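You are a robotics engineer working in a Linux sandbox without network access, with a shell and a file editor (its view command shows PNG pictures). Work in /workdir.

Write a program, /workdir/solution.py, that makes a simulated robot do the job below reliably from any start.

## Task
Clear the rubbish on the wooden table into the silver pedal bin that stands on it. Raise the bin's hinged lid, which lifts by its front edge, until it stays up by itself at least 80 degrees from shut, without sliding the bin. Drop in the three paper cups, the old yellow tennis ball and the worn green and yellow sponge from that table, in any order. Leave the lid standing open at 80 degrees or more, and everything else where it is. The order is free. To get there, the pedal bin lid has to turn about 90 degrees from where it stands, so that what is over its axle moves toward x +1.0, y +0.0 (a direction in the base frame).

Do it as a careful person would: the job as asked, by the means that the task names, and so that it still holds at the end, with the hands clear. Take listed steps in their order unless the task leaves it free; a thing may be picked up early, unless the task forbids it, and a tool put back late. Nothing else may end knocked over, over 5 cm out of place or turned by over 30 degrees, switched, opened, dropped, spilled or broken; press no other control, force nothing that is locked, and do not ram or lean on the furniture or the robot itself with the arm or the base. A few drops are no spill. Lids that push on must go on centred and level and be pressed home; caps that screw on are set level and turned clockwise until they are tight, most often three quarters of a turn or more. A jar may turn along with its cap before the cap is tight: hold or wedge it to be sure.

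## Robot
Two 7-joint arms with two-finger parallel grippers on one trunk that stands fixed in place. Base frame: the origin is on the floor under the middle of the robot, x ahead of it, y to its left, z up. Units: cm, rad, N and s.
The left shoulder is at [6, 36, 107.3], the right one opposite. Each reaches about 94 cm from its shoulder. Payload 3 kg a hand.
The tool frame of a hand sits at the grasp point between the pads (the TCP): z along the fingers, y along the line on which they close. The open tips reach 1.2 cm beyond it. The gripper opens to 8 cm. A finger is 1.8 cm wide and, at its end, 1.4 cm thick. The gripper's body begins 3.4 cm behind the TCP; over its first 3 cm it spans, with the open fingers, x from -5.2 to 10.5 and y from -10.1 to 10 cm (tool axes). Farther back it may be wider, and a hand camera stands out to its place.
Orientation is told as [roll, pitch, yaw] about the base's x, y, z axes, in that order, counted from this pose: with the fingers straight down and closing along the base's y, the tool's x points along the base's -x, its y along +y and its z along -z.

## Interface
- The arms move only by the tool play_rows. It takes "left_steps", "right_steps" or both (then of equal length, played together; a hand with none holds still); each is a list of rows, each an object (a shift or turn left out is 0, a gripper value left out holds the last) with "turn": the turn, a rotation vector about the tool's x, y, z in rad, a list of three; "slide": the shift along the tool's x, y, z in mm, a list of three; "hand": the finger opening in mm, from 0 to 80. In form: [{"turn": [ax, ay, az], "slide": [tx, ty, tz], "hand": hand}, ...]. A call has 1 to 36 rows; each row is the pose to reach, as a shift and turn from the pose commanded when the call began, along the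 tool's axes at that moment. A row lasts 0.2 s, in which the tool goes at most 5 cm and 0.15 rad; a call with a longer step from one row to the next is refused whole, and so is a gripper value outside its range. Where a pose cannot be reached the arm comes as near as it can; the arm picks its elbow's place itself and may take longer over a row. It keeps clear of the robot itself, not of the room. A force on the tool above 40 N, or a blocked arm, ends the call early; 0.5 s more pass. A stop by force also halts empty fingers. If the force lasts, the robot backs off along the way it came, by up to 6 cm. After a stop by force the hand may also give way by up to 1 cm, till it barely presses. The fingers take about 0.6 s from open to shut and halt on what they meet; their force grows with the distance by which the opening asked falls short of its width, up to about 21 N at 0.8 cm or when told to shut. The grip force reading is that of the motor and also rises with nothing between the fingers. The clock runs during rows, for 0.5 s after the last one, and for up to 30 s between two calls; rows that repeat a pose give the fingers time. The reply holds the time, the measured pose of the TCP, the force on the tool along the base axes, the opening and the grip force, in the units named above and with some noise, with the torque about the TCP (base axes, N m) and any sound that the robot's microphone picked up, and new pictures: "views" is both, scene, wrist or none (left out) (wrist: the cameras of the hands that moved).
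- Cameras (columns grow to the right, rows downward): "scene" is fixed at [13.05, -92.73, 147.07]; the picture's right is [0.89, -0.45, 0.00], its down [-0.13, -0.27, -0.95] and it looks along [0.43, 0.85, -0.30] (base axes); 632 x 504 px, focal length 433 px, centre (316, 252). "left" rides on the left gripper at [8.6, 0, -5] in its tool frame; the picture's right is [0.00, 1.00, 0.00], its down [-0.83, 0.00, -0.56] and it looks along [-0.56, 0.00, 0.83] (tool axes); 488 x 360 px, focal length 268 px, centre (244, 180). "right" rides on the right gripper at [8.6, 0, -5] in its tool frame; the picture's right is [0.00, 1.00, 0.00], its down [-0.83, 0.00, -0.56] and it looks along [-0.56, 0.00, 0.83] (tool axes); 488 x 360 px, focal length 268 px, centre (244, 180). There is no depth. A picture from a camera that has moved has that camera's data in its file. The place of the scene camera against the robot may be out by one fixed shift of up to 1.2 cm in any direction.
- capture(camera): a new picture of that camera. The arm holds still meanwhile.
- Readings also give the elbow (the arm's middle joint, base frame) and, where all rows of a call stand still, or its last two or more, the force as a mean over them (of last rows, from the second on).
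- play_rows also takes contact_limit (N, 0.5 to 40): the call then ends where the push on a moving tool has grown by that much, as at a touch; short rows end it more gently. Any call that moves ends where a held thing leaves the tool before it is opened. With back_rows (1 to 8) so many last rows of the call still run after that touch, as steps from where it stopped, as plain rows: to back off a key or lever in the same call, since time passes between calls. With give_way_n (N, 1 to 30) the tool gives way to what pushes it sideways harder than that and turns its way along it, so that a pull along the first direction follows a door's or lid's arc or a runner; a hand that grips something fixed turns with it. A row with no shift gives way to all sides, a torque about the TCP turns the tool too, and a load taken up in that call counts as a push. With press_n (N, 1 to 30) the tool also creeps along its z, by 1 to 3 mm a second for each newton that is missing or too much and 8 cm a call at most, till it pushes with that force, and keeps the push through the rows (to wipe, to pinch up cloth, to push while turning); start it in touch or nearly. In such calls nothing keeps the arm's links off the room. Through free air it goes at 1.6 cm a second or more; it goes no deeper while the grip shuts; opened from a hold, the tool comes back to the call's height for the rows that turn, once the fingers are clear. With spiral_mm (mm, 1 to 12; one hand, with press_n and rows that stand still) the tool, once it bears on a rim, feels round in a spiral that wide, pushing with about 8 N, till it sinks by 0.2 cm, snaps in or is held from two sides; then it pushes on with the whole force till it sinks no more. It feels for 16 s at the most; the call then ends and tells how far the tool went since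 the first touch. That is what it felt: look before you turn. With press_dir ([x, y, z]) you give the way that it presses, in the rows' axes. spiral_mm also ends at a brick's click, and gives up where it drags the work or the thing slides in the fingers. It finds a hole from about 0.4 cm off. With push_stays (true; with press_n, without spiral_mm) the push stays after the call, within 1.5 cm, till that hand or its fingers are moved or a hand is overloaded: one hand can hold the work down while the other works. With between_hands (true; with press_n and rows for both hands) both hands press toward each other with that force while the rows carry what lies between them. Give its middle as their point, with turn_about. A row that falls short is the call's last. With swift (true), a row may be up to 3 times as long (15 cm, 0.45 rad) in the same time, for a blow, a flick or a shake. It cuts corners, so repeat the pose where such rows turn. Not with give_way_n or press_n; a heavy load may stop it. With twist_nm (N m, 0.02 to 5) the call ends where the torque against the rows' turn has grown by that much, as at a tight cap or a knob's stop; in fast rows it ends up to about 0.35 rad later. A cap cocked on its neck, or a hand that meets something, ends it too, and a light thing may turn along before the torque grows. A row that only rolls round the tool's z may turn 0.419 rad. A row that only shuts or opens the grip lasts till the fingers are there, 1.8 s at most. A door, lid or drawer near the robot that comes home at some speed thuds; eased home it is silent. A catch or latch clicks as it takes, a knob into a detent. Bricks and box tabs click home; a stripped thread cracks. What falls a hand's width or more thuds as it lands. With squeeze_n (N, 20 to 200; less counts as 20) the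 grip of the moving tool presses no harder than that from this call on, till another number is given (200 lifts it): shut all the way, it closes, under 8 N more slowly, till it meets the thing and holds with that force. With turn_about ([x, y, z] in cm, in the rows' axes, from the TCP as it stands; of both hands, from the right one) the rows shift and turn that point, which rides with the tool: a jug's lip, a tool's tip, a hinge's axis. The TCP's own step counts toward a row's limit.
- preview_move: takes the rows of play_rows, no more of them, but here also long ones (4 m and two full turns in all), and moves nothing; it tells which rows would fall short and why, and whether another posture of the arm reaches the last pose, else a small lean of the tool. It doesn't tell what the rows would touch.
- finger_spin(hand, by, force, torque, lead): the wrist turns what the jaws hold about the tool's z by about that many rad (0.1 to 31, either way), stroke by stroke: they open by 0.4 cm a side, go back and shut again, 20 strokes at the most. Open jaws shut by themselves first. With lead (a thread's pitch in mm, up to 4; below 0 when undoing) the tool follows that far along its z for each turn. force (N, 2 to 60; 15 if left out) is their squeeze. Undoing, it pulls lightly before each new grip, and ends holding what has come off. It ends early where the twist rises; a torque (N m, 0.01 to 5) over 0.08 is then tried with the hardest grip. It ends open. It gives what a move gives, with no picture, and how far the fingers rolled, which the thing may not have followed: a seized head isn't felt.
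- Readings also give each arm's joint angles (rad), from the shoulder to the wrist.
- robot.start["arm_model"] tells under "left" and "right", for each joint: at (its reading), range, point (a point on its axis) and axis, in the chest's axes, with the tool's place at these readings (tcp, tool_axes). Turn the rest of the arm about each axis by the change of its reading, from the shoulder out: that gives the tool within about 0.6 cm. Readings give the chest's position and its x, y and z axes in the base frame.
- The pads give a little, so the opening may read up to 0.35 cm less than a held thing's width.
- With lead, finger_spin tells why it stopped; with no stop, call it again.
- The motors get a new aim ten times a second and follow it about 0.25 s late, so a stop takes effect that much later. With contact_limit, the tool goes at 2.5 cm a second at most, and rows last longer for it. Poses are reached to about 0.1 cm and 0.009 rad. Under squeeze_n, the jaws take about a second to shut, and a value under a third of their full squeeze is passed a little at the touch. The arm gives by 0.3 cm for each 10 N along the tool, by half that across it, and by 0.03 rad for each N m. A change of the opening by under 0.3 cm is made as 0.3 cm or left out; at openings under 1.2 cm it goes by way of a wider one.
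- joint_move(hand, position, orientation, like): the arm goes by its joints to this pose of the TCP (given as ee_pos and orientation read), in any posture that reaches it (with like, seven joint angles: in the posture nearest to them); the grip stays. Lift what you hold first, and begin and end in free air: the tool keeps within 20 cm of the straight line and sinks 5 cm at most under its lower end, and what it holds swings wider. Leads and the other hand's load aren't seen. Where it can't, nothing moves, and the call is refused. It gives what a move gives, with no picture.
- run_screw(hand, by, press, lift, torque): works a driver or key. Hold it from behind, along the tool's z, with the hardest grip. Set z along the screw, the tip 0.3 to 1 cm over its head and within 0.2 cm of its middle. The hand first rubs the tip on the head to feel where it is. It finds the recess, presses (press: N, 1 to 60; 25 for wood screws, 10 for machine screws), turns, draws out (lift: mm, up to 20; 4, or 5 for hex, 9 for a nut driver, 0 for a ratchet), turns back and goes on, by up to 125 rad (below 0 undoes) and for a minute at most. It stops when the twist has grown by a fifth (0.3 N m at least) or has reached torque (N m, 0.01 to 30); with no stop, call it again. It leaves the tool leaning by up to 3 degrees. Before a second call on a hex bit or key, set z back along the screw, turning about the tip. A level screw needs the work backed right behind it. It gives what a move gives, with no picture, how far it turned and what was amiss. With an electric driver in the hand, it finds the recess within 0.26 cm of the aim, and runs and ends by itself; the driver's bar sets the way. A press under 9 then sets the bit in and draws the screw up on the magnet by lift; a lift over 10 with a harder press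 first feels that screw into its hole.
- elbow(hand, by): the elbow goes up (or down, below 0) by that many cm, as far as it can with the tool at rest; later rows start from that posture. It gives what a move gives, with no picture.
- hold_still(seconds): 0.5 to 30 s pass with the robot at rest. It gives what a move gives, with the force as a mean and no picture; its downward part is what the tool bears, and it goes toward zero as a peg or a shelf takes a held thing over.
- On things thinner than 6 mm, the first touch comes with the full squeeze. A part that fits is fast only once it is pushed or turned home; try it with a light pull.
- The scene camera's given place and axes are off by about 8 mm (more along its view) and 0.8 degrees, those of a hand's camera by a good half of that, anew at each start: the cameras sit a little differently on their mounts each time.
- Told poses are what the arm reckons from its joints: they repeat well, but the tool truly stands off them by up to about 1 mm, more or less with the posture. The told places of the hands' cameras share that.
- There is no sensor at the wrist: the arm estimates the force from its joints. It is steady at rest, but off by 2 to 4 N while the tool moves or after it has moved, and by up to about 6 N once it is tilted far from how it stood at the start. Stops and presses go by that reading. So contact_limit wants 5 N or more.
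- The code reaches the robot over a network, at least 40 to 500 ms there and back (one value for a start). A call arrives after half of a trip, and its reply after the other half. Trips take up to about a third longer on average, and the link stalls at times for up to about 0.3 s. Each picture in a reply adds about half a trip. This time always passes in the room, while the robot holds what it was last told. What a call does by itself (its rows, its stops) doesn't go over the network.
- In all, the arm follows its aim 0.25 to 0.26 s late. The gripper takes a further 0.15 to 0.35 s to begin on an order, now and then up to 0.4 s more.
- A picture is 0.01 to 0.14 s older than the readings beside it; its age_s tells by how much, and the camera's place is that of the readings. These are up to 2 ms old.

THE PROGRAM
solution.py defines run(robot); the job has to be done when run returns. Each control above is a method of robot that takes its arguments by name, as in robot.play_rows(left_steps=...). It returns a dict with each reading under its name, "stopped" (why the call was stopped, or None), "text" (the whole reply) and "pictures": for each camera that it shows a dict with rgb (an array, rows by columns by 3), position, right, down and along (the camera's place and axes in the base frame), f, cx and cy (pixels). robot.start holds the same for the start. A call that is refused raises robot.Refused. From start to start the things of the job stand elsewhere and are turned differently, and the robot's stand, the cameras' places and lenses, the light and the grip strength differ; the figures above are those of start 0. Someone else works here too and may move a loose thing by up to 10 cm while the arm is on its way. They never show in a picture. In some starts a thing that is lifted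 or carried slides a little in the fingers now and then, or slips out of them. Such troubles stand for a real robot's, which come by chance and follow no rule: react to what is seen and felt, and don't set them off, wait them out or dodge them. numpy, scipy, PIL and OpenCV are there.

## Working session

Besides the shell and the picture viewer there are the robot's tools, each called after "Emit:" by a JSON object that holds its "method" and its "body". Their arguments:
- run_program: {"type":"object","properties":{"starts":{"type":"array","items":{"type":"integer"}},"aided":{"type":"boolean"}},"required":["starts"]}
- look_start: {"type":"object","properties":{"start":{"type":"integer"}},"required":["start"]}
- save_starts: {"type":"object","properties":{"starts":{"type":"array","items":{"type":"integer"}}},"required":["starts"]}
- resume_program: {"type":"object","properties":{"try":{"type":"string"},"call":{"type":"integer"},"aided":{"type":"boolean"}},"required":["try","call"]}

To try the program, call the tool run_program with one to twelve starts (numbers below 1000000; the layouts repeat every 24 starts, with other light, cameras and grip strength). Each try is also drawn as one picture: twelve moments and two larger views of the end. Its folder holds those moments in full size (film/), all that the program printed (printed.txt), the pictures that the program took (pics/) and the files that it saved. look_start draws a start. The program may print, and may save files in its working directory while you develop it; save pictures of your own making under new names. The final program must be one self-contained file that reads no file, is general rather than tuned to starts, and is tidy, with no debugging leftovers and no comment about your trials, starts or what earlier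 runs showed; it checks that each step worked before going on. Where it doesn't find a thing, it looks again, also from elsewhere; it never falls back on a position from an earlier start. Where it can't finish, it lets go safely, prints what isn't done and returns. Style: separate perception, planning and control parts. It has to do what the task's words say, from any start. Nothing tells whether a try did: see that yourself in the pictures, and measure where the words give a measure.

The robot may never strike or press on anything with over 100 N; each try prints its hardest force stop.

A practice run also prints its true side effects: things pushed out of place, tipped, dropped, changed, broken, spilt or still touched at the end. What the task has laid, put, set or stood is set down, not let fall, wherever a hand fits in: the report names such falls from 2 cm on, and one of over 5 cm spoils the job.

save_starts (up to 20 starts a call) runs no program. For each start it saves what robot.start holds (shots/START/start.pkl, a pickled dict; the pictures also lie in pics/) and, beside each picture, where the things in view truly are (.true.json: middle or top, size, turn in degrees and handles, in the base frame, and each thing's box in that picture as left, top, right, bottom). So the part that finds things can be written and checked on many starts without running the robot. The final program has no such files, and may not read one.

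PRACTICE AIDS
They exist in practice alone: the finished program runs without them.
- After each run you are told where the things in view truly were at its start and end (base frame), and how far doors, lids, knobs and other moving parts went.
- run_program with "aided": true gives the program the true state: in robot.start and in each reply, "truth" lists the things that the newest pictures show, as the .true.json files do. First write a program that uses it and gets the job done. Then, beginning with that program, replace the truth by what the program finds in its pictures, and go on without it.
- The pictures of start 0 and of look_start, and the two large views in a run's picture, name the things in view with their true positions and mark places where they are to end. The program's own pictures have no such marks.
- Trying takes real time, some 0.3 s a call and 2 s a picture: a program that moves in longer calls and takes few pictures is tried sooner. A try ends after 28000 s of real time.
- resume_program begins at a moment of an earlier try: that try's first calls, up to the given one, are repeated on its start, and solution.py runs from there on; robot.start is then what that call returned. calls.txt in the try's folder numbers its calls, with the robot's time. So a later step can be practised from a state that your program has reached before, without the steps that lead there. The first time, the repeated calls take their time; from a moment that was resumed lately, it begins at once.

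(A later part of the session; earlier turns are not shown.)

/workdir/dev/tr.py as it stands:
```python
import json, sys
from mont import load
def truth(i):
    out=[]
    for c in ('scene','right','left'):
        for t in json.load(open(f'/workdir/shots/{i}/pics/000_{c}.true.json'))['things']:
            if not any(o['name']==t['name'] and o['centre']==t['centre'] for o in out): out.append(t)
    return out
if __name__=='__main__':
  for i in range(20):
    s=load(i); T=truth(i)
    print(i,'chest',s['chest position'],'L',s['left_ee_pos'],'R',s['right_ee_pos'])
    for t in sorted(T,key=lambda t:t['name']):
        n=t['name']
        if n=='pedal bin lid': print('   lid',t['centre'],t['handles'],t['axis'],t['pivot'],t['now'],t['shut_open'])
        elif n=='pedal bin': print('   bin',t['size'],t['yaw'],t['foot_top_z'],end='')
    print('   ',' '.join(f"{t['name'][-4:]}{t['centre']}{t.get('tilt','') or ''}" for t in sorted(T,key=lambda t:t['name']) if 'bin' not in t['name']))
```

```bash
cd /workdir/dev; cat p0_head.py p2_plan.py
```

```text
"""Raise the pedal bin's lid and drop the rubbish from the table into the bin.

The program has four parts: perception (pictures to poses), planning (poses to collision-free
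tool paths), control (paths to calls of the robot) and the job that ties them together.
Lengths are in cm, angles in rad and places in the base frame unless a name says otherwise.
"""
from dataclasses import dataclass, replace
from itertools import product

import cv2
import numpy as np
from scipy import ndimage, optimize
from scipy.spatial.transform import Rotation

# ======================================================================================
# The things of the job, and geometry shared by all parts
# ======================================================================================

RUBBISH = {"cup": 3, "ball": 1, "sponge": 1}
HANDS = ("left", "right")
SIDE = {"left": 1.0, "right": -1.0}

TABLE_Z = 76.0
BIN_RADIUS, BIN_HEIGHT = 12.5, 34.5
RIM_Z = TABLE_Z + BIN_HEIGHT
HINGE_BACK, HINGE_Z = 12.5, RIM_Z + 0.4
TAB_REACH, TAB_WIDTH = 26.8, 7.1            # from the hinge to the tab's front edge; across it
CUP_HEIGHT, CUP_MOUTH, CUP_FOOT = 11.2, 4.45, 3.0
BALL_RADIUS = 3.3
SPONGE_HALF = np.array([4.7, 3.15, 1.6])

LID_SHUT, LID_ENOUGH, LID_AIM = np.radians([8, 83, 89])

UP = np.array([0.0, 0.0, 1.0])
FINGERS_DOWN = np.diag([-1.0, 1.0, -1.0])
COMPASS = np.array([[np.cos(a), np.sin(a), 0.0] for a in np.radians(range(0, 360, 15))])


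def unit(v):
    return v / np.linalg.norm(v, axis=-1, keepdims=True)


def level(azimuth):
    """The level unit vector at that azimuth."""
    return np.stack([np.cos(azimuth), np.sin(azimuth), np.zeros_like(azimuth)], axis=-1)


def azimuth_of(v):
    return np.arctan2(v[..., 1], v[..., 0])


def turn(vector):
    """The matrices of rotation vectors, of any leading shape."""
    vector = np.array(vector, float)
    return Rotation.from_rotvec(vector.reshape(-1, 3)).as_matrix().reshape(*vector.shape, 3)


def turn_between(a, b):
    """The rotation vectors, in a's own axes, that take the frames a to the frames b."""
    change = np.swapaxes(a, -1, -2) @ b
    return Rotation.from_matrix(change.reshape(-1, 3, 3)).as_rotvec().reshape(change.shape[:-1])


def frame(z, y):
    """The frame, axes as columns, with that z axis and its y axis as near to y as can be."""
    z = unit(np.asarray(z, float))
    x = unit(np.cross(y, z))
    return np.stack([x, np.cross(z, x), z], axis=-1)


def pointing(azimuth, pitch, roll=0.0):
    """Tool axes: the fingers lean by pitch from straight down toward azimuth, then roll."""
    return turn(azimuth * UP) @ turn([0, -pitch, 0]) @ FINGERS_DOWN @ turn(roll * UP)


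def cup_radius(z):
    return np.interp(z, [-CUP_HEIGHT / 2, CUP_HEIGHT / 2], [CUP_FOOT, CUP_MOUTH])


@dataclass
class Pose:
    """A place and a frame; both may have leading axes that run over many poses."""
    place: np.ndarray
    axes: np.ndarray

    def __getitem__(self, index):
        return Pose(self.place[index], self.axes[index])

    def shifted(self, by):
        return Pose(self.place + by, self.axes)

    def backed(self, distance):
        return self.shifted(-distance * self.axes[..., 2])

    def to_base(self, points):
        return self.place[..., None, :] + np.asarray(points) @ np.swapaxes(self.axes, -1, -2)

    def to_own(self, points):
        return (points - self.place) @ self.axes

    def toward(self, other, share):
        return Pose(self.place + share * (other.place - self.place),
                    self.axes @ turn(share * turn_between(self.axes, other.axes)))

    @staticmethod
    def stack(poses):
        return Pose(np.array([p.place for p in poses]), np.array([p.axes for p in poses]))


@dataclass
class Thing:
    """A piece of rubbish. A cup's z axis runs from foot to mouth, a sponge's x along its length."""
    kind: str
    pose: Pose
    score: float = 1.0


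def apart(a, b):
    return np.linalg.norm(a.pose.place - b.pose.place)


@dataclass
class Bin:
    """The bin: the middle of its foot, the azimuth from its tab to its hinge, the lid's angle."""
    foot: np.ndarray
    heading: float
    lid_angle: float = 0.0

    @property
    def pose(self):
        return Pose(self.foot, turn(np.multiply.outer(self.heading, UP)))

    def lid(self, angle=None):
        """The lid's frame, at the hinge: the tab lies along -x and the dome is on the +z side."""
        angle = self.lid_angle if angle is None else angle
        hinge = self.pose.to_base([[HINGE_BACK, 0, HINGE_Z - TABLE_Z]])[..., 0, :]
        return Pose(hinge, self.pose.axes @ turn(np.multiply.outer(angle, [0, 1, 0])))


# ======================================================================================
# Planning
# ======================================================================================

TIP_CORNER = np.array([-0.9, 0.0, 1.2])     # of the shut fingers, on the side away from the camera
LOOK_BACK = 13.0                            # how far before a grasp the hand stops to look
LIFT = 13.0                                 # how far a thing is lifted straight up
CARRY_Z = RIM_Z + 14.0
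MIN_GAP = 0.5
OPEN, PINCH = 8.0, 4.5                      # finger openings: to go round a thing, round a cup's wall
CUP_SQUEEZE = 0.5                           # how far a cup's body may be pressed in

# The hand and the last link as balls in the tool's axes: x, y, z, radius.
HAND_BALLS = np.array(
    [[0, y, -5.9, 2.6] for y in np.linspace(-7.7, 7.7, 7)]
    + [[0, y, -4.9, 1.5] for y in (-8.9, 8.9)]
    + [[0, y, -8.6, 3.3] for y in np.linspace(-7.2, 7.2, 5)]
    + [[0, y, -12.5, 2.8] for y in (-6.5, 6.5)]
    + [[-3.0, 0, -6.8, 3.0], [5.5, 0, -7.8, 1.4], [9.2, 0, -6.0, 2.3]]
    + [[0, 0, z, 5.0] for z in (-13.0, -17.0, -21.0, -25.0)])


def finger_balls(opening):
    shut = np.array([[0, 0.7, 0.3, 1.0], [0, 1.4, -2.0, 1.3], [0, -0.7, 0.3, 1.0], [0, -1.4, -2.0, 1.3]])
    return shut + np.multiply.outer(opening / 2, np.sign(shut) * [0, 1, 0, 0])


def load_balls(thing, tool):
    """The thing as balls in the axes of a tool that holds it."""
    balls = {"cup": [[0, 0, -3.0, 4.0], [0, 0, 0, 4.0], [0, 0, 3.0, 5.2]],
             "ball": [[0, 0, 0, BALL_RADIUS]],
             "sponge": [[-2.2, 0, 0, 4.2], [2.2, 0, 0, 4.2]]}[thing.kind]
    balls = np.array(balls, float)
    centres = (thing.pose.to_base(balls[:, :3]) - tool.place[..., None, :]) @ tool.axes
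    return np.concatenate([centres, np.broadcast_to(balls[:, 3:], (*centres.shape[:-1], 1))], -1)


def outside_by(*excess):
    """The signed distance from a solid, given how far a point exceeds each of its extents."""
    excess = np.array(excess)
    return np.sqrt((np.maximum(excess, 0) ** 2).sum(0)) + np.minimum(excess.max(0), 0)


def distance_to_thing(thing, points):
    x, y, z = np.moveaxis(thing.pose.to_own(points), -1, 0)
    if thing.kind == "ball":
        return np.sqrt(x * x + y * y + z * z) - BALL_RADIUS
    if thing.kind == "sponge":
        return outside_by(*(np.abs(v) - half for v, half in zip((x, y, z), SPONGE_HALF)))
    return outside_by(np.hypot(x, y) - cup_radius(z), np.abs(z) - CUP_HEIGHT / 2)


def distance_to_bin(bin_, points):
    x, y, z = np.moveaxis(bin_.pose.to_own(points), -1, 0)
    wall = outside_by(np.abs(np.hypot(x, y) - BIN_RADIUS + 0.6) - 0.6, z - BIN_HEIGHT)
    pedal = outside_by(np.abs(x + BIN_RADIUS + 2.0) - 3.0, np.abs(y) - 4.5, z - 4.3)
    return np.minimum(wall, pedal)


def is_over_mouth(bin_, point):
    """Whether what falls from that point drops into the bin well clear of its rim."""
    x, y, z = bin_.pose.to_own(point)
    return np.hypot(x, y) < BIN_RADIUS / 2 and z > BIN_HEIGHT / 2


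def distance_to_lid(lid, points):
    x, y, z = np.moveaxis(lid.to_own(points), -1, 0)
    dome = outside_by(np.hypot(x + HINGE_BACK, y) - BIN_RADIUS, np.abs(z - 1.3) - 1.9)
    tab = outside_by(np.abs(x + TAB_REACH - 2) - 2, np.abs(y) - TAB_WIDTH / 2, np.abs(z) - 0.5)
    return np.minimum(dome, tab)


class Arm:
    """The kinematics of one arm, for many postures at once."""

    def __init__(self, hand, start):
        model, chest = start["arm_model"][hand], np.array(start["chest axes"])
        self.hand = hand
        self.zero = np.array(model["at"])
        self.low, self.high = np.array(model["range"]).T
        self.points = start["chest position"] + np.array(model["point"]) @ chest
        self.joint_axes = unit(np.array(model["axis"]) @ chest)
        self.tool = Pose(start["chest position"] + np.array(model["tcp"]) @ chest,
                         (np.array(model["tool_axes"]) @ chest).T)
        self.shoulder = self.points[0]

    def forward(self, q):
        """The tool's pose, and a point and the direction of each joint's axis."""
        axes, shift = np.eye(3), np.zeros((*q.shape[:-1], 3))
        points, directions = [], []
        for i, (point, axis) in enumerate(zip(self.points, self.joint_axes)):
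            points.append(axes @ point + shift)
            axes = axes @ turn((q[..., i, None] - self.zero[i]) * axis)
            directions.append(axes @ axis)
            shift = points[-1] - axes @ point
        tool = Pose(axes @ self.tool.place + shift, axes @ self.tool.axes)
        return tool, np.stack(points, -2), np.stack(directions, -2)

    def step(self, q, aim, rounds=2):
        """Postures at the aim by the least joint motion from q, which is how the robot moves."""
        for _ in range(rounds):
            tool, points, directions = self.forward(q)
            swing = np.cross(directions, tool.place[..., None, :] - points) / 100
            jacobian = np.concatenate([swing, directions], -1)
            error = np.concatenate([(aim.place - tool.place)[..., None] / 100,
                                    tool.axes @ turn_between(tool.axes, aim.axes)[..., None]], -2)
            gram = np.swapaxes(jacobian, -1, -2) @ jacobian + 1e-5 * np.eye(6)
            q = q + np.clip((jacobian @ np.linalg.solve(gram, error))[..., 0], -0.6, 0.6)
        return q

    def follow(self, q, stations, steps):
        """The postures along straight legs through the stations; time is the second last axis."""
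        here, track = self.forward(q)[0], []
        for station, count in zip(stations, steps):
            for share in np.arange(1, count + 1) / count:
                q = self.step(q, here.toward(station, share))
                track.append(q)
            here = station
        return np.stack(track, -2)

    def strain(self, track):
        """How near each track comes to a joint stop, a singularity or a full fold: 1 is too near."""
        stops = np.minimum(track - self.low, self.high - track).min(-1)
        elbow, shoulder = track[..., 3], np.hypot(track[..., 1], np.cos(track[..., 2]))
        jump = np.abs(np.diff(track, axis=-2)).max((-1, -2))
        worst = np.maximum.reduce([(0.5 - stops) / 0.42, (1.2 - elbow) / 0.45, (elbow - 2.5) / 0.45,
                                   (0.7 - shoulder) / 0.33])
        return np.maximum(np.maximum(worst.max(-1), (jump - 0.3) / 0.4), 0)

    def link_balls(self, q):
        """The tool's pose, and the centres and radii of balls round the links before the hand."""
        tool, points, directions = self.forward(q)
        shoulder, upper, elbow, wrist = (points[..., i, :] for i in (0, 2, 3, 4))
        forearm = directions[..., 4, :] * np.sign(
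            np.sum(directions[..., 4, :] * (wrist - elbow), -1, keepdims=True))
        elbow_axis, inward = directions[..., 3, :], -SIDE[self.hand] * directions[..., 5, :]
        balls = [((shoulder + upper) / 2, 6.5), (upper, 6.5),
                 (elbow - 6 * elbow_axis, 6.8), (elbow + 6 * elbow_axis, 6.8)]
        balls += [(wrist - back * forearm + aside * inward, radius) for back, aside, radius in
                  ((31, 0, 6.3), (24, 0, 6), (17, 5, 5), (9, 8, 4.5), (0, 8, 5.8), (0, 1, 5.8))]
        return tool, np.stack([b[0] for b in balls], -2), np.array([b[1] for b in balls])

    def balls(self, q):
        """Centres and radii for the whole arm but its fingers."""
        tool, centres, radii = self.link_balls(q)
        return (np.concatenate([centres, tool.to_base(HAND_BALLS[:, :3])], -2),
                np.concatenate([radii, HAND_BALLS[:, 3]]))

    def ready_pose(self):
        """Where the hand waits, out of the other's way, with its half of the table in view."""
        return Pose(self.shoulder + [25, 0, 35], pointing(0.0, 0.0))

    def search_poses(self):
        """Poses that show the table's front edge, its side and what is behind the bin."""
        place, side = self.ready_pose().place, SIDE[self.hand]
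        return [Pose(place + [8, -8 * side, -4], pointing(-0.3 * side, -0.35)),
                Pose(place + [5, 5 * side, 0], pointing(0.6 * side, 0.0)),
                Pose(place + [20, 15 * side, -5], pointing(-0.8 * side, 0.05))]

    def ready_postures(self):
        """The postures at the ready pose with the elbow upright, swung in and swung out."""
        seeds = np.array([[swing, -0.7, -swing, 1.6, -swing / 2, 2.2, 0.0]
                          for swing in (0.0, 0.5, -0.5, 1.0)])
        return self.step(seeds, self.ready_pose(), rounds=15)

    def with_each_ready_posture(self, indices):
        ready = self.ready_postures()
        return np.repeat(indices, len(ready)), np.tile(ready, (len(indices), 1))


@dataclass
class Scene:
    """All that one arm has to keep clear of."""
    bin: Bin
    things: list
    clutter: object
    other_arm: tuple

    def gap(self, centres, radii, lid=True, table=True):
        """The least gap of each set of balls to the bin, its lid, the rubbish and the table."""
        distances = [distance_to_bin(self.bin, centres)]
        distances += [distance_to_thing(thing, centres) for thing in self.things]
        if lid:
            distances.append(distance_to_lid(self.bin.lid(), centres))
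        if table:
            distances.append(centres[..., 2] - TABLE_Z)
        return (np.minimum.reduce(distances) - radii).min(-1)

    def clutter_gap(self, centres, radii):
        return (self.clutter.distance(centres) - radii).min(-1)

    def robot_gap(self, arm, centres, radii):
        """The least gap to the other arm, the camera post and the feet of both arms."""
        x, y, z = np.moveaxis(centres, -1, 0)
        post = outside_by(np.hypot(x + 14, y) - 9, z - 150) - radii
        out, up = np.hypot(x - arm.shoulder[0], np.abs(y) - abs(arm.shoulder[1])), z - arm.shoulder[2]
        feet = np.minimum(outside_by(out - 9, up), np.hypot(out, up) - 13) - radii
        gap = np.minimum(post.min(-1), feet[..., 6:].min(-1))
        for centre, radius in zip(*self.other_arm):
            if radius > 3.2:
                between = np.linalg.norm(centres - centre, axis=-1) - radii - radius
                gap = np.minimum(gap, between.min(-1) - 3)
        return gap


def gap_cost(gap, wanted=4.0):
    """Nothing for a wide gap, more and more for a narrow one, infinite for too narrow a one."""
    return np.where(gap < MIN_GAP, np.inf, 8 * np.maximum(1 - gap / wanted, 0) ** 3)


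def clutter_cost(gap):
    """The clutter map overstates what stands about, so entering it is dear but not ruled out."""
    return 0.8 * np.maximum(2.5 - gap, 0) + 2.0 * np.maximum(-gap, 0)


def track_cost(arm, track, scene, lid=True):
    """What the arm risks on each track."""
    centres, radii = arm.balls(track)
    strain = arm.strain(track)
    return (np.where(strain > 1, np.inf, 2 * strain ** 2)
            + gap_cost(scene.gap(centres, radii, lid).min(-1))
            + gap_cost(scene.robot_gap(arm, centres, radii).min(-1))
            + clutter_cost(scene.clutter_gap(centres, radii).min(-1))
            + 0.1 * np.abs(np.diff(track, axis=-2)).sum(-2).max(-1))


def links_stay_clear(arm, scene, posture, stations):
    """Whether the arm's links touch nothing on the way from this posture through the stations."""
    _, centres, radii = arm.link_balls(arm.follow(posture, stations, [4] * len(stations)))
    return scene.gap(centres, radii).min() > 0


@dataclass
class Route:
    """Tool poses to pass in straight legs, from a posture of one arm."""
    hand: str
    posture: np.ndarray
    stations: list
    cost: float
    end_posture: np.ndarray
    opening: float = 0.0


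def lid_stations(bin_, azimuths, pitches):
    """Poses of the shut fingertips: over, before and under the tab, along its arc, then away."""
    def by_tab(angle, under, below):
        share = angle / LID_AIM
        axes = pointing(*(first + share * (last - first) for first, last in (azimuths, pitches)))
        below += abs(axes[:, 2] @ bin_.pose.axes[:, 1]) * share
        corner = bin_.lid(angle).to_base([[under - TAB_REACH, 0, -below]])[0]
        return Pose(corner - axes @ TIP_CORNER, axes)

    before, hook = (by_tab(bin_.lid_angle, under, 2.5) for under in (-4.0, 1.1))
    arc = [by_tab(angle, 1.1, 0.2) for angle in np.linspace(bin_.lid_angle, LID_AIM, 16)]
    front = by_tab(0.0, -4.0, 2.5)
    over = Pose(front.place + 15 * UP, pointing(azimuths[0], 0.4))
    return [over, before, hook, *arc, arc[-1].backed(14), front.shifted(22 * UP)]


def plan_lid(arm, scene):
    """The best way for this arm to raise the lid, or None."""
    bin_ = scene.bin
    outward = azimuth_of(bin_.lid().place - arm.shoulder) - bin_.heading
    styles = list(product(np.radians([-20, -10, 0, 10, 20]), [0, 0.5 * outward, outward],
                          np.radians([50, 58, 66]), np.radians([65, 80, 95])))
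    routes = [lid_stations(bin_, bin_.heading + np.array(style[:2]), style[2:]) for style in styles]
    oddness = np.subtract(styles, [0, 0, 1.05, 1.4]) ** 2 @ [4, 1, 4, 1]
    index, postures = arm.with_each_ready_posture(range(len(routes)))
    stations = [Pose.stack(poses)[index] for poses in zip(*routes)]
    track = arm.follow(postures, stations, [8, 4, 1] + [1] * 16 + [3, 5])
    cost = oddness[index] + track_cost(arm, track, scene, lid=False)
    cost += gap_cost(scene.gap(*arm.balls(track[:, :12])).min(-1), 2.0)
    best = np.argmin(cost)
    if np.isinf(cost[best]):
        return None
    return Route(arm.hand, postures[best], routes[index[best]], cost[best], track[best, -1])


@dataclass
class Hold:
    """Pads closing along a line through a point, the fingers going in along a way to a depth past it."""
    point: np.ndarray
    closing: np.ndarray
    way: np.ndarray
    depth: float
    cost: float = 0.0
    opening: float = OPEN
    leans: tuple = (0, -8, 8)


def holds_for(thing):
    centre, (x, y, z) = thing.pose.place, thing.pose.axes.T
    if thing.kind == "ball":
        return [Hold(centre, closing, -UP, -0.35, leans=(0, -10, 10, -20, 20)) for closing in COMPASS[:12]]
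    if thing.kind == "sponge":
        return [Hold(centre + along * x + 0.3 * UP, turn(skew * UP) @ np.cross(UP, x), -UP, 0,
                     0.1 * along ** 2 + 5 * abs(skew))
                for along, skew in product((0, -1.5, 1.5, -3, 3), (0, -0.2, 0.2))]
    if z[2] < -0.7:
        return [Hold(centre - CUP_HEIGHT / 2 * z, closing, -UP, 1.8) for closing in COMPASS[:12]]
    mouth = centre + CUP_HEIGHT / 2 * z
    by_rim = [Hold(mouth + (CUP_MOUTH - 0.2) * out, out, -z, depth, cost, PINCH, (-5, -15, 5))
              for out in COMPASS @ thing.pose.axes.T for depth, cost in ((2.1, 0), (1.4, 0.6))]
    by_body = [Hold(centre + along * z, turn(skew * UP) @ np.cross(UP, z), -UP, depth,
                    0.3 * abs(along + 3) + 5 * abs(skew) - depth, leans=(0, -10, 10, -20, 20))
               for along, skew, depth in product((-4.5, -3.2, -2), (0, -0.2, 0.2), (-0.3, -0.8))]
    return by_rim if z[2] > 0.7 else by_rim + by_body


def grasps_for(thing):
    """Tool poses that can hold the thing, and for each a cost and the opening to come with."""
    rows = [(hold.point, flip * hold.closing, hold.way, hold.depth, hold.opening, flip * lean, pitch,
             hold.cost + 1.5 * pitch ** 2 + 8 * (lean - np.radians(hold.leans[0])) ** 2)
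            for hold in holds_for(thing)
            for flip, pitch, lean in product((1, -1), np.radians(range(-50, 51, 10)), np.radians(hold.leans))]
    point, closing, way, depth, opening, lean, pitch, cost = map(np.array, zip(*rows))
    axes = frame(way, closing) @ turn(np.outer(lean, [1, 0, 0])) @ turn(np.outer(pitch, [0, 1, 0]))
    return Pose(point, axes).backed(-depth[:, None]), cost, opening


def grip_width(thing, grasp, opening):
    """What the fingers are to shut to: all the way, except round a cup's body, which they would crush."""
    if thing.kind == "cup" and opening == OPEN:
        return 2 * cup_radius(thing.pose.to_own(grasp.place)[2]) - CUP_SQUEEZE
    return 0.0


def grasp_cost(scene, thing, grasps, opening):
    """What the hand alone risks on the last stretch to each grasp."""
    fingers = finger_balls(opening)
    gap, finger_gap, clutter_gap = np.inf, np.inf, np.inf
    for pose in (grasps, grasps.backed(3), grasps.backed(7)):
        hand, tips = pose.to_base(HAND_BALLS[:, :3]), pose.to_base(fingers[..., :3])
        gap = np.minimum(gap, scene.gap(hand, HAND_BALLS[:, 3]))
        finger_gap = np.minimum(finger_gap, scene.gap(tips, fingers[..., 3], table=False))
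        clutter_gap = np.minimum(clutter_gap, scene.clutter_gap(hand, HAND_BALLS[:, 3]))
    own_gap = (distance_to_thing(thing, grasps.to_base(HAND_BALLS[:, :3])) - HAND_BALLS[:, 3]).min(-1)
    tips_z = grasps.to_base(fingers[..., :3])[..., 2] - fingers[..., 3]
    sound = (own_gap > 0.2) & (tips_z.min(-1) > TABLE_Z + 0.4)
    return (np.where(sound, 0, np.inf) + gap_cost(gap) + gap_cost(finger_gap, 2.0)
            + clutter_cost(clutter_gap))


def staging_pose(arm, bin_, grasp):
    """High over a grasp, within easy reach and to the side of the bin."""
    flat = np.array([1.0, 1.0, 0.0])
    out = (grasp.place - arm.shoulder) * flat
    place = arm.shoulder * flat + unit(out) * np.clip(np.linalg.norm(out, axis=-1, keepdims=True), 36, 58)
    aside = (place - bin_.foot) * flat
    place = bin_.foot * flat + unit(aside) * np.maximum(np.linalg.norm(aside, axis=-1, keepdims=True), 27)
    return Pose(place + CARRY_Z * UP, grasp.axes)


def pick_stations(arm, bin_, grasp):
    """Staging pose, looking pose, grasp, lifted a little, staging pose."""
    staging = staging_pose(arm, bin_, grasp)
    return [staging, grasp.backed(LOOK_BACK), grasp, grasp.shifted(LIFT * UP), staging]


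def plan_picks(arm, scene, thing, tries=100):
    """Routes on which this arm picks the thing up, the best first. The scene lacks that thing."""
    grasps, style, openings = grasps_for(thing)
    hand_cost = style + grasp_cost(scene, thing, grasps, openings)
    wrist = grasps.backed(20.7).place - arm.shoulder
    stretch = np.hypot(np.hypot(wrist[:, 0], wrist[:, 1]) - 8.8, wrist[:, 2])
    rank = (hand_cost + np.maximum(stretch - 67, 0) + np.maximum(28 - stretch, 0)
            + 0.3 * np.linalg.norm(turn_between(arm.ready_pose().axes, grasps.axes), axis=-1))
    chosen = [i for i in np.argsort(rank) if rank[i] < np.inf and stretch[i] < 76][:tries]
    if not chosen:
        return []
    index, postures = arm.with_each_ready_posture(chosen)
    stations = pick_stations(arm, scene.bin, grasps[index])
    track = arm.follow(postures, stations, [8, 7, 2, 2, 7])
    cost = hand_cost[index] + track_cost(arm, track, scene)
    tools = arm.forward(track[:, 18:])[0]
    load = load_balls(thing, grasps[index])[:, None]
    gap = replace(scene, things=[]).gap(tools.to_base(load[..., :3]), load[..., 3], table=False)
    cost += np.where(gap.min(-1) < -1, np.inf, 0)
    return [Route(arm.hand, postures[i], [s[i] for s in stations], cost[i], track[i, -1], openings[index[i]])
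            for i in np.argsort(cost)[:5] if cost[i] < np.inf]


def plan_drop(arm, scene, posture, load, opening):
    """The best route from this posture to let the load go low over the bin's mouth, or None."""
    foot = scene.bin.foot
    outward = azimuth_of(foot - arm.shoulder)
    axes = np.array([pointing(outward + swing, pitch, roll) for swing, pitch, roll in product(
        (-0.5, 0.0, 0.5), np.radians([5, 20, 32, 44]), np.radians(np.arange(0, 360, 30)))])
    middle = (load[0, :3] + load[-1, :3]) / 2
    mouth = foot - 1.5 * level(scene.bin.heading) + BIN_HEIGHT * UP
    release = Pose(mouth - axes @ middle, axes)
    hand = np.vstack([HAND_BALLS, finger_balls(opening)])
    rise = RIM_Z + 2.0 - (release.to_base(hand[:, :3])[..., 2] - hand[:, 3]).min(-1)
    release = release.shifted(rise[:, None] * UP)
    lowest = (release.to_base(load[:, :3])[..., 2] - load[:, 3]).min(-1)
    over = release.shifted(np.maximum(RIM_Z + 4.5 - lowest, 2.0)[:, None] * UP)
    start = arm.forward(posture)[0]
    outside = Pose(over.place - 9 * level(outward), over.axes)
    stations = [outside, over, release]
    track = arm.follow(np.tile(posture, (len(axes), 1)), stations, [8, 2, 2])
    load_gap = scene.gap(arm.forward(track)[0].to_base(load[:, :3]), load[:, 3]).min(-1)
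    cost = (track_cost(arm, track, scene) + gap_cost(load_gap, 2.5) + 0.1 * rise
            + 0.6 * np.linalg.norm(turn_between(start.axes, axes), axis=-1)
            + 3 * (1 + axes[:, 2, 2]))
    best = np.argmin(cost)
    if np.isinf(cost[best]):
        return None
    return Route(arm.hand, posture, [s[best] for s in stations], cost[best], track[best, -1])


def plan_disposal(arm, scene, thing, skip=0):
    """The best pick route for the thing, after so many are skipped, that a drop can follow, or None."""
    routes = plan_picks(arm, scene, thing)
    for route in routes[skip:] + routes[:skip]:
        drop = plan_drop(arm, scene, route.end_posture, load_balls(thing, route.stations[2]), route.opening)
        if drop:
            return replace(route, cost=route.cost + drop.cost)
    return None


def following(pose, thing, seen):
    """The pose carried along from where the thing was to where it is seen, or None if that is far."""
    changes = [seen.pose.axes @ thing.pose.axes.T]
    if thing.kind == "sponge":
        changes.append(turn(np.pi * UP) @ changes[0])
    change = max(changes, key=np.trace)
    if apart(thing, seen) > 2.5 or np.linalg.norm(turn_between(np.eye(3), change)) > 0.3:
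        return None
    return Pose(seen.pose.place + change @ (pose.place - thing.pose.place), change @ pose.axes)
```

```bash
cd /workdir/dev; cat p3_ctl.py p4_job.py; cat devtail.py; cat mc.py
```

```text
# ======================================================================================
# Control
# ======================================================================================

ROW_TURN = 0.13
ROWS_PER_CALL = 36
EMPTY_WIDTH, EMPTY_FORCE = 0.1, 0.8         # cm and N that empty fingers at rest stay under


class Hands:
    """Moves the arms and keeps the newest readings."""

    def __init__(self, robot):
        self.robot = robot
        self.reading = robot.start

    def pose(self, hand):
        angles = Rotation.from_euler("xyz", self.reading[hand + "_orientation"])
        return Pose(np.array(self.reading[hand + "_ee_pos"], float), angles.as_matrix() @ FINGERS_DOWN)

    def posture(self, hand):
        return np.array(self.reading[hand + "_joint angles"], float)

    def width(self, hand):
        return self.reading[hand + "_width"]

    def picture(self, hand):
        return self.robot.capture(camera=hand)["pictures"][hand]

    def is_at(self, hand, pose):
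        here = self.pose(hand)
        return (np.linalg.norm(here.place - pose.place) < 1.0
                and np.linalg.norm(turn_between(here.axes, pose.axes)) < 0.06)

    def play(self, hand, poses, opening=None, **options):
        here = self.pose(hand)
        rows = [{"slide": (10 * here.to_own(pose.place)).tolist(),
                 "turn": turn_between(here.axes, pose.axes).tolist()} for pose in poses]
        if opening is not None:
            rows = [dict(row, hand=10 * opening) for row in rows]
        try:
            self.reading = self.robot.play_rows(**{hand + "_steps": rows}, **options)
        except self.robot.Refused:
            return False
        return not self.reading["stopped"]

    def move(self, hand, stations, pace=4.5, eased=True, **options):
        """Go through the stations in straight legs, at most pace cm a row. True on arrival."""
        poses, here = [], self.pose(hand)
        for station in stations:
            rows = max(np.linalg.norm(station.place - here.place) / pace,
                       np.linalg.norm(turn_between(here.axes, station.axes)) / ROW_TURN, 0.5)
            count = int(np.ceil(rows * (1.5 if eased else 1.0)))
            shares = np.arange(1, count + 1) / count
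            poses += [here.toward(station, s * s * (3 - 2 * s) if eased else s) for s in shares]
            here = station
        for first in range(0, len(poses), ROWS_PER_CALL):
            part = poses[first:first + ROWS_PER_CALL]
            if not self.play(hand, part, **options) or not self.is_at(hand, part[-1]):
                return False
        return True

    def grip(self, hand, opening=None):
        """Stand still while the fingers go to that opening, or settle on the last one."""
        for _ in range(2):
            if self.play(hand, [self.pose(hand)] * 2, opening):
                return

    def holds_something(self, hand):
        return self.width(hand) > EMPTY_WIDTH and self.reading[hand + "_finger_force"] > EMPTY_FORCE

    def stopped_by_slip(self):
        return "left the tool" in (self.reading["stopped"] or "")

    def take_posture(self, hand, pose, posture):
        """Go by the joints to that pose in that posture. True on arrival."""
        if self.is_at(hand, pose) and np.abs(self.posture(hand) - posture).max() < 0.08:
            return True
        angles = Rotation.from_matrix(pose.axes @ FINGERS_DOWN).as_euler("xyz")
        try:
            self.reading = self.robot.joint_move(hand=hand, position=pose.place.tolist(),
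                                                 orientation=angles.tolist(), like=posture.tolist())
        except self.robot.Refused:
            return False
        return self.is_at(hand, pose)


# ======================================================================================
# The job
# ======================================================================================

TOUCH = 8.0                 # N; a careful move ends at this push
LID_TRIES, PICK_TRIES, TRIES_AT_ONE_PLACE = 4, 24, 6


class Setback(Exception):
    """A step has not worked out: the hand is to withdraw, and the table to be looked at afresh."""


class Job:
    def __init__(self, robot):
        self.hands = Hands(robot)
        self.arms = {hand: Arm(hand, robot.start) for hand in HANDS}
        self.calibrations = {hand: Calibration() for hand in HANDS}
        self.bin, self.things, self.clutter = None, [], None
        self.seen_closely = []
        self.due = dict(RUBBISH)
        self.failures = []
        self.way_out = []

    def run(self):
        """Do the job and return what is left undone, in words."""
        for hand in HANDS:
            self.calibrate(hand)
        if not self.locate_bin():
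            return ["the bin was not found, so nothing was moved"]
        if not self.open_lid():
            return ["the lid could not be raised, so the rubbish is still on the table"]
        self.clear_table()
        undone = [f"a {thing.kind} is still on the table" for thing in self.things]
        for kind, count in self.due.items():
            missing = count - sum(thing.kind == kind for thing in self.things)
            undone += missing * [f"a {kind} is no longer on the table but was not seen to go into the bin"]
        return undone + ([] if self.open_lid() else ["the lid does not stand open"])

    # Moving

    def go(self, hand, stations, way_out, **options):
        """Move, keeping the stations by which the hand would get clear from this stretch."""
        self.way_out = way_out
        if not self.hands.move(hand, stations, **options):
            raise Setback(f"the {hand} hand did not get where it was sent")

    def carry(self, hand, stations, way_out, **options):
        """Move with a thing in the fingers, and go on where it stirs in them but stays held."""
        self.way_out = way_out
        for _ in range(3):
            arrived = self.hands.move(hand, stations, **options)
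            slip = self.hands.stopped_by_slip()
            if slip:
                self.hands.grip(hand)
            if not self.hands.holds_something(hand) or not (arrived or slip):
                break
            if arrived:
                return
        raise Setback(f"the {hand} hand did not get its load where it was sent")

    def set_out(self, route):
        if not self.hands.take_posture(route.hand, self.arms[route.hand].ready_pose(), route.posture):
            raise Setback(f"the {route.hand} arm did not take its posture")

    def withdraw(self, hand):
        """Go by the way out to the ready pose."""
        arm = self.arms[hand]
        self.hands.move(hand, self.way_out)
        self.way_out = []
        self.hands.move(hand, [arm.ready_pose()], opening=OPEN)
        self.hands.take_posture(hand, arm.ready_pose(), arm.ready_postures()[0])

    def attempt(self, step, route, *arguments):
        """Carry out a step along a route and withdraw. True if the step worked."""
        try:
            self.set_out(route)
            step(route, *arguments)
            return True
        except Setback as setback:
            print(f"Setback: {setback}.")
            return False
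        finally:
            self.withdraw(route.hand)

    def scene(self, hand, without=None):
        other = HANDS[1 - HANDS.index(hand)]
        return Scene(self.bin, [thing for thing in self.things if thing is not without], self.clutter,
                     self.arms[other].balls(self.hands.posture(other)))

    # Looking

    def view(self, hand):
        return View(self.hands.picture(hand), self.hands.pose(hand), self.hands.width(hand),
                    self.calibrations[hand])

    def look(self, hand):
        return self.view(hand).without_fingers()

    def calibrate(self, hand):
        first = self.view(hand)
        self.withdraw(hand)
        second = self.view(hand)
        self.calibrations[hand] = Calibration(find_mount([first, second]), find_wood(second))

    def look_from(self, hand, poses):
        views = []
        for pose in poses:
            self.hands.move(hand, [pose])
            views.append(self.look(hand))
        self.withdraw(hand)
        return views

    def table_views(self, widely=False):
        views = [self.look(hand) for hand in HANDS]
        for hand in HANDS if widely else ():
            views += self.look_from(hand, self.arms[hand].search_poses())
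        return views

    def locate_bin(self):
        for widely in (False, True):
            self.bin, score = find_bin(self.table_views(widely))
            if score > FOUND["bin"]:
                return True
        return False

    def survey(self, widely=False):
        """Find anew where the bin, the rubbish and the clutter are. Returns the views."""
        views = self.table_views(widely)
        bin_, score = refind_bin(views[:2], self.bin, 11)
        if score > FOUND["bin"] and np.linalg.norm(bin_.foot - self.bin.foot) > 2:
            self.bin = bin_
        things = find_rubbish(views, self.bin)
        if widely:
            things = [find_leaning(views, self.bin, thing) for thing in things]
        self.things = [next((close for close in reversed(self.seen_closely)
                             if following(thing.pose, thing, close) and apart(thing, close) < 1.5), thing)
                       for thing in things]
        self.clutter = Clutter(views[:2], self.bin, self.things)
        return views

    def measure_lid(self):
        """Find the lid's angle from two slanting views of the bin. Returns the views."""
        views = []
        for hand, arm in self.arms.items():
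            place = arm.ready_pose().place
            toward_hinge = azimuth_of(self.bin.lid().place - place)
            views += self.look_from(hand, [Pose(place, pointing(toward_hinge, 0.45))])
        angle = find_lid_angle(views, self.bin)
        self.bin = replace(self.bin, lid_angle=angle)
        print(f"The lid stands at {np.degrees(angle):.0f} degrees.")
        return views

    # The lid

    def open_lid(self):
        """See to it that the lid stands open. True if it does."""
        tried = []
        views = self.measure_lid()
        while self.bin.lid_angle < LID_ENOUGH and len(tried) < LID_TRIES:
            views += self.survey()
            self.bin = refind_bin(views, self.bin, 2.5, swing=0.03)[0]
            routes = [route for hand, arm in self.arms.items() if (route := plan_lid(arm, self.scene(hand)))]
            if not routes:
                break
            route = min(routes, key=lambda route: route.cost + 3 * tried.count(route.hand))
            tried.append(route.hand)
            self.attempt(self.raise_lid, route)
            views = self.measure_lid()
        return self.bin.lid_angle >= LID_ENOUGH

    def raise_lid(self, route):
        """Hook the shut fingertips under the lid's tab and carry it along its arc."""
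        hand, over = route.hand, route.stations[0]
        self.go(hand, [over], [], opening=0.0)
        bin_ = find_tab(self.look(hand), self.bin) if self.bin.lid_angle < LID_SHUT else self.bin
        if not bin_:
            raise Setback("the lid's tab is not where it was seen before")
        shift, self.bin = bin_.foot - self.bin.foot, bin_
        before, hook, *arc, backed, clear = (station.shifted(shift) for station in route.stations[1:])
        self.go(hand, [before], [over])
        self.go(hand, [hook], [before, over], contact_limit=TOUCH)
        if not self.hands.move(hand, arc, pace=1.5, eased=False):
            self.way_out = [self.hands.pose(hand).backed(10), clear]
            raise Setback("the lid did not go all the way")
        self.way_out = [backed, clear]

    # The rubbish

    def clear_table(self):
        """Dispose of one thing after another until a survey shows no more that can be reached."""
        widely = False
        for _ in range(PICK_TRIES):
            if not mouth_is_open(self.survey(widely), self.bin) and not self.open_lid():
                return
            choice = self.choose()
            if choice:
                route, thing = choice
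                widely = not self.attempt(self.dispose_of, route, thing)
                if widely:
                    self.failures.append((route.hand, thing))
            elif widely or max(self.due.values()) <= 0:
                return
            else:
                widely = True
        self.survey()

    def failures_at(self, thing, hands=HANDS):
        return sum(hand in hands and apart(thing, other) < 2.5 for hand, other in self.failures)

    def choose(self):
        """The next thing, from the front of the table to the back, and a route for it; or None."""
        for thing in sorted(self.things, key=lambda thing: (self.failures_at(thing), thing.pose.place[0])):
            routes = [plan_disposal(arm, self.scene(hand, thing), thing, self.failures_at(thing, [hand]))
                      for hand, arm in self.arms.items()]
            tries = TRIES_AT_ONE_PLACE if self.due[thing.kind] > 0 else 2
            if any(routes) and self.failures_at(thing) < tries:
                return min(filter(None, routes), key=lambda route: route.cost
                           + 2 * self.failures_at(thing, [route.hand])), thing
        return None

    def approach(self, route, thing):
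        """Bring the fingers to the thing, looking twice on the way. Returns the thing and the grasp."""
        hand, (staging, _, grasp, *_) = route.hand, route.stations
        scene = self.scene(hand, thing)
        self.go(hand, [staging], [], opening=route.opening)
        self.check_room(scene, route, thing, grasp)
        way_out = [staging]
        self.go(hand, [staging.toward(grasp.backed(LOOK_BACK), 0.65)], way_out)
        for distance in (LOOK_BACK, LOOK_BACK / 2):
            self.go(hand, [grasp.backed(distance)], way_out, contact_limit=TOUCH)
            way_out = [grasp.backed(LOOK_BACK), staging]
            seen = find_again(self.look(hand), thing)
            grasp = seen and following(grasp, thing, seen)
            if not grasp:
                raise Setback(f"the {thing.kind} is not where it was seen before")
            thing = seen
            self.seen_closely.append(thing)
            self.check_room(scene, route, thing, grasp, distance)
        self.go(hand, [grasp.backed(5), grasp], way_out, contact_limit=TOUCH)
        return thing, grasp

    def check_room(self, scene, route, thing, grasp, distance=LOOK_BACK):
        """Make sure that the hand and the arm, as it really stands, have room for the rest of the pick."""
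        arm, posture = self.arms[route.hand], self.hands.posture(route.hand)
        stations = [grasp.backed(distance), grasp, grasp.shifted(LIFT * UP), route.stations[0]]
        if (np.isinf(grasp_cost(scene, thing, grasp, route.opening))
                or not links_stay_clear(arm, scene, posture, stations)):
            raise Setback(f"there is too little room at the {thing.kind}")

    def dispose_of(self, route, thing):
        hand, staging = route.hand, route.stations[0]
        scene = self.scene(hand, thing)
        thing, grasp = self.approach(route, thing)
        self.hands.grip(hand, grip_width(thing, grasp, route.opening))
        if not self.hands.holds_something(hand):
            self.hands.grip(hand, route.opening)
            raise Setback(f"the fingers missed the {thing.kind}")
        lifted, load = grasp.shifted(LIFT * UP), load_balls(thing, grasp)
        try:
            self.carry(hand, [lifted], [lifted, staging], pace=3.0)
            self.carry(hand, [staging], [staging])
            drop = plan_drop(self.arms[hand], scene, self.hands.posture(hand), load, route.opening)
            if not drop:
                raise Setback("there is no way to the bin")
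            outside, over, release = drop.stations
            self.carry(hand, [outside], [staging])
            self.carry(hand, [over, release], [over, outside, staging])
        except Setback:
            self.hands.grip(hand)
            if self.hands.holds_something(hand):
                self.put_back(hand, lifted, grasp, route)
                raise
            if is_over_mouth(self.bin, self.hands.pose(hand).to_base(load[:, :3]).mean(0)):
                self.due[thing.kind] -= 1
            raise Setback(f"the {thing.kind} slipped out of the fingers")
        self.let_go(hand, release, over, route.opening)
        self.way_out = [outside, staging]
        self.due[thing.kind] -= 1
        print(f"Dropped a {thing.kind} into the bin.")

    def let_go(self, hand, release, over, opening):
        """Open the fingers over the bin, and again if the thing has stayed on one of them."""
        for opening in (opening, OPEN, OPEN):
            self.hands.move(hand, [release])
            self.hands.grip(hand, opening)
            self.hands.move(hand, [over])
            self.hands.grip(hand, 0.0)
            if not self.hands.holds_something(hand):
                return

    def put_back(self, hand, lifted, grasp, route):
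        """Set what the hand holds down where it was taken from."""
        self.hands.move(hand, self.way_out + [lifted, grasp.shifted(4 * UP)])
        self.hands.move(hand, [grasp], contact_limit=TOUCH)
        self.hands.grip(hand, route.opening)
        self.way_out = [grasp.backed(LOOK_BACK), route.stations[0]]


def run(robot):
    undone = Job(robot).run()
    if undone:
        print(f"Not done: {'; '.join(undone)}.")
    else:
        print("The rubbish is in the bin and the lid stands open.")


# ---- dev only
import pickle
class Spy:
    def __init__(s,robot):
        s.r=robot; s.start=robot.start; s.Refused=robot.Refused; s.n=0; s.last=robot.start; s.log=[]; s.rd=[]; s.q=[]
    def __getattr__(s,name):
        def call(**kw):
            s.n+=1
            try: rep=getattr(s.r,name)(**kw)
            except s.Refused as e: print('   REFUSED',s.n,name,e); raise
            if 'time_s' in rep: s.last=rep
            s.rd.append('%d %s t%.1f %s L %s w%.2f f%.1f R %s w%.2f f%.1f %s'%(s.n,name,s.last['time_s'],next((str(kw[k][-1].get('hand',''))[:5] for k in kw if k.endswith('_steps')),''),np.round(s.last['left_ee_pos'],1),s.last['left_width'],s.last['left_finger_force'],np.round(s.last['right_ee_pos'],1),s.last['right_width'],s.last['right_finger_force'],'thud' if 'thud' in rep['text'] else ''))
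            if 'time_s' in rep: s.q.append((s.n,name,rep['left_joint angles'],rep['right_joint angles']))
            notes=[l for l in rep['text'].split('\n') if l and not l.startswith(('left_','right_','chest','time_s','taken')) and 'joints allow' not in l and 'every row' not in l and not l.startswith('heard: thud') and not l.startswith(('stops so far','stopped in'))]
            if notes or rep['stopped']: print('   [%d %s]'%(s.n,name),(rep['stopped'] or '')[:90],notes or '',LINES[-1:] if rep['stopped'] else '')
            for c,p in (rep.get('pictures') or {}).items():
                import inspect
                fs=[f.function for f in inspect.stack()]
                tag=next((t for f,t in (('calibrate','cal'),('measure_lid','lidlook'),('approach','look'),('raise_lid','overtab'),('look_from','wide'),('table_views','survey')) if f in fs),'')
                if c!='scene': s.log.append(dict(n=s.n,cam=c,pic=p,tag=tag,truth=rep.get('truth'),pos=s.last[c+'_ee_pos'],ori=s.last[c+'_orientation'],width=s.last[c+'_width']))
            return rep
        return call
_run=run
_print=print
LINES=[]
def print(*a,**k):
    t=' '.join(map(str,a))
    if t.endswith('out of the fingers.') and LINES[-1].startswith('staged'): return
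    if not t.startswith(('Dropped','The lid stands at 0','The rubbish is','The lid stands at 9','The lid stands at 88','The lid stands at 89')): _print(t,**k)
_approach=Job.approach
def approach(self,route,thing):
    t,g=_approach(self,route,thing)
    arm=self.arms[route.hand]; tr=arm.follow(route.posture,route.stations[:3],[8,7,2]); q=self.hands.posture(route.hand); sc=self.scene(route.hand,thing)
    gp=lambda q:sc.gap(*arm.link_balls(q)[1:])
    dq='dq%.2f gap%.1f/%.1f sh%.2f sw%.1f'%(np.abs(tr[-1]-q).max(),gp(tr[-1]),gp(q),np.hypot(tr[:,1],np.cos(tr[:,2])).min(),route.posture[0]); LINES.append('POST '+dq)
    if np.abs(tr[-1]-q).max()>.3 or gp(q)<1.5: print('  ',thing.kind,dq)
    LINES.append('%s %s up%.1f s%.2f/%.2f d%.1f %s c%.1f n%d tilt%.0f o%.1f'%(t.kind,t.pose.place[:2].round(1),t.pose.axes[2,2],thing.score,t.score,apart(t,thing),route.hand,route.cost,self.hands.robot.n,np.degrees(np.arccos(min(1,-g.axes[2,2]))),route.opening))
    if route.cost>6 or t.pose.axes[2,2]<.9 or min(t.score,thing.score)<.42: print('  ',LINES[-1])
    return t,g
Job.approach=approach
_raise=Job.raise_lid
def raise_lid(self,route):
    b=self.bin.foot; _raise(self,route); LINES.append('bin %s %s %.1f %s'%(b[:2].round(1),self.bin.foot[:2].round(1),np.degrees(self.bin.heading),route.hand))
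Job.raise_lid=raise_lid
def run(robot):
    robot=Spy(robot)
    try: _run(robot)
    finally:
        pickle.dump(robot.q,open('q.pkl','wb')); pickle.dump(robot.log,open('log.pkl','wb')); open('rd.txt','w').write('\n'.join(robot.rd)+'\n'); open('lines.txt','w').write('\n'.join(LINES)+'\n')
import tp
from t8 import *
import os; exec(open(os.environ.get('P2','p2_plan.py')).read())
from tr import truth, load
mode,seed,N=sys.argv[1],int(sys.argv[2]),int(sys.argv[3])
rng=np.random.default_rng(seed)
W=[]
for name,L in logs('01[015]_*'):
    lay=int(name.split('start')[1])%24
    if lay in [w[0] for w in W]: continue
    M,foot,hd=prep(name,L); b=Bin(truth_bin(name),0.,LID_AIM)
    cl=Clutter([view(l,M) for l in L if l['tag']=='survey'][-2:],b,[])
    s=load(lay); arms={h:Arm(h,s) for h in HANDS}
    oth={h:arms[o].balls(arms[o].ready_postures()[0]) for h,o in (HANDS,HANDS[::-1])}
    W.append((lay,b,cl,arms,oth,tp.things_of(truth(lay))))
res=[]
while len(res)<N:
    lay,b,cl,arms,oth,things=W[rng.integers(len(W))]
    kind={'lying':'cup','inverted':'cup','side':'sponge','dropsponge':'sponge','dropball':'ball'}.get(mode,mode)
    c=[t for t in things if t.kind==kind]; t=c[rng.integers(len(c))]
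    p=t.pose.place.copy(); ax=t.pose.axes
    if mode in RUBBISH: p=p+rng.uniform(5,10)*level(rng.uniform(0,7))
    else:
        p=p+rng.uniform(0,15)*level(rng.uniform(0,7))
        h,tilt,_=RESTS[kind][{'lying':2,'inverted':1,'side':1}.get(mode,0)]; p[2]=TABLE_Z+h; ax=turn(rng.uniform(0,7)*UP)@tilt
    t=Thing(kind,Pose(p,ax)); P=t.pose.to_base(WHOLE[kind].points); P=np.vstack([P,(P+p)/2])
    g=distance_to_bin(b,P).min()
    if g<(1.0 if mode in RUBBISH else 0) or np.hypot(*(p-b.foot)[:2])<13 or tp.TrueClutter(b.foot).distance(P).min()<0.5 or p[0]<b.foot[0]-42: continue
    R=[plan_disposal(arms[h],Scene(b,[],cl,oth[h]),t) for h in HANDS]
    c=min([r.cost for r in R if r],default=np.inf); res.append(c)
    if c>15: print(lay,kind,p[:2].round(),'rel',(p-b.foot)[:2].round(),'gap %.1f'%g,'yaw %.0f'%np.degrees(azimuth_of(ax[:,0] if kind=='sponge' else ax[:,2])),'cost %.1f'%c,flush=True)
res=np.array(res); print(mode,'n',len(res),'none',np.isinf(res).sum(),'>15',(res>15).sum(),'>8',(res>8).sum(),'median %.1f'%np.median(res))
```

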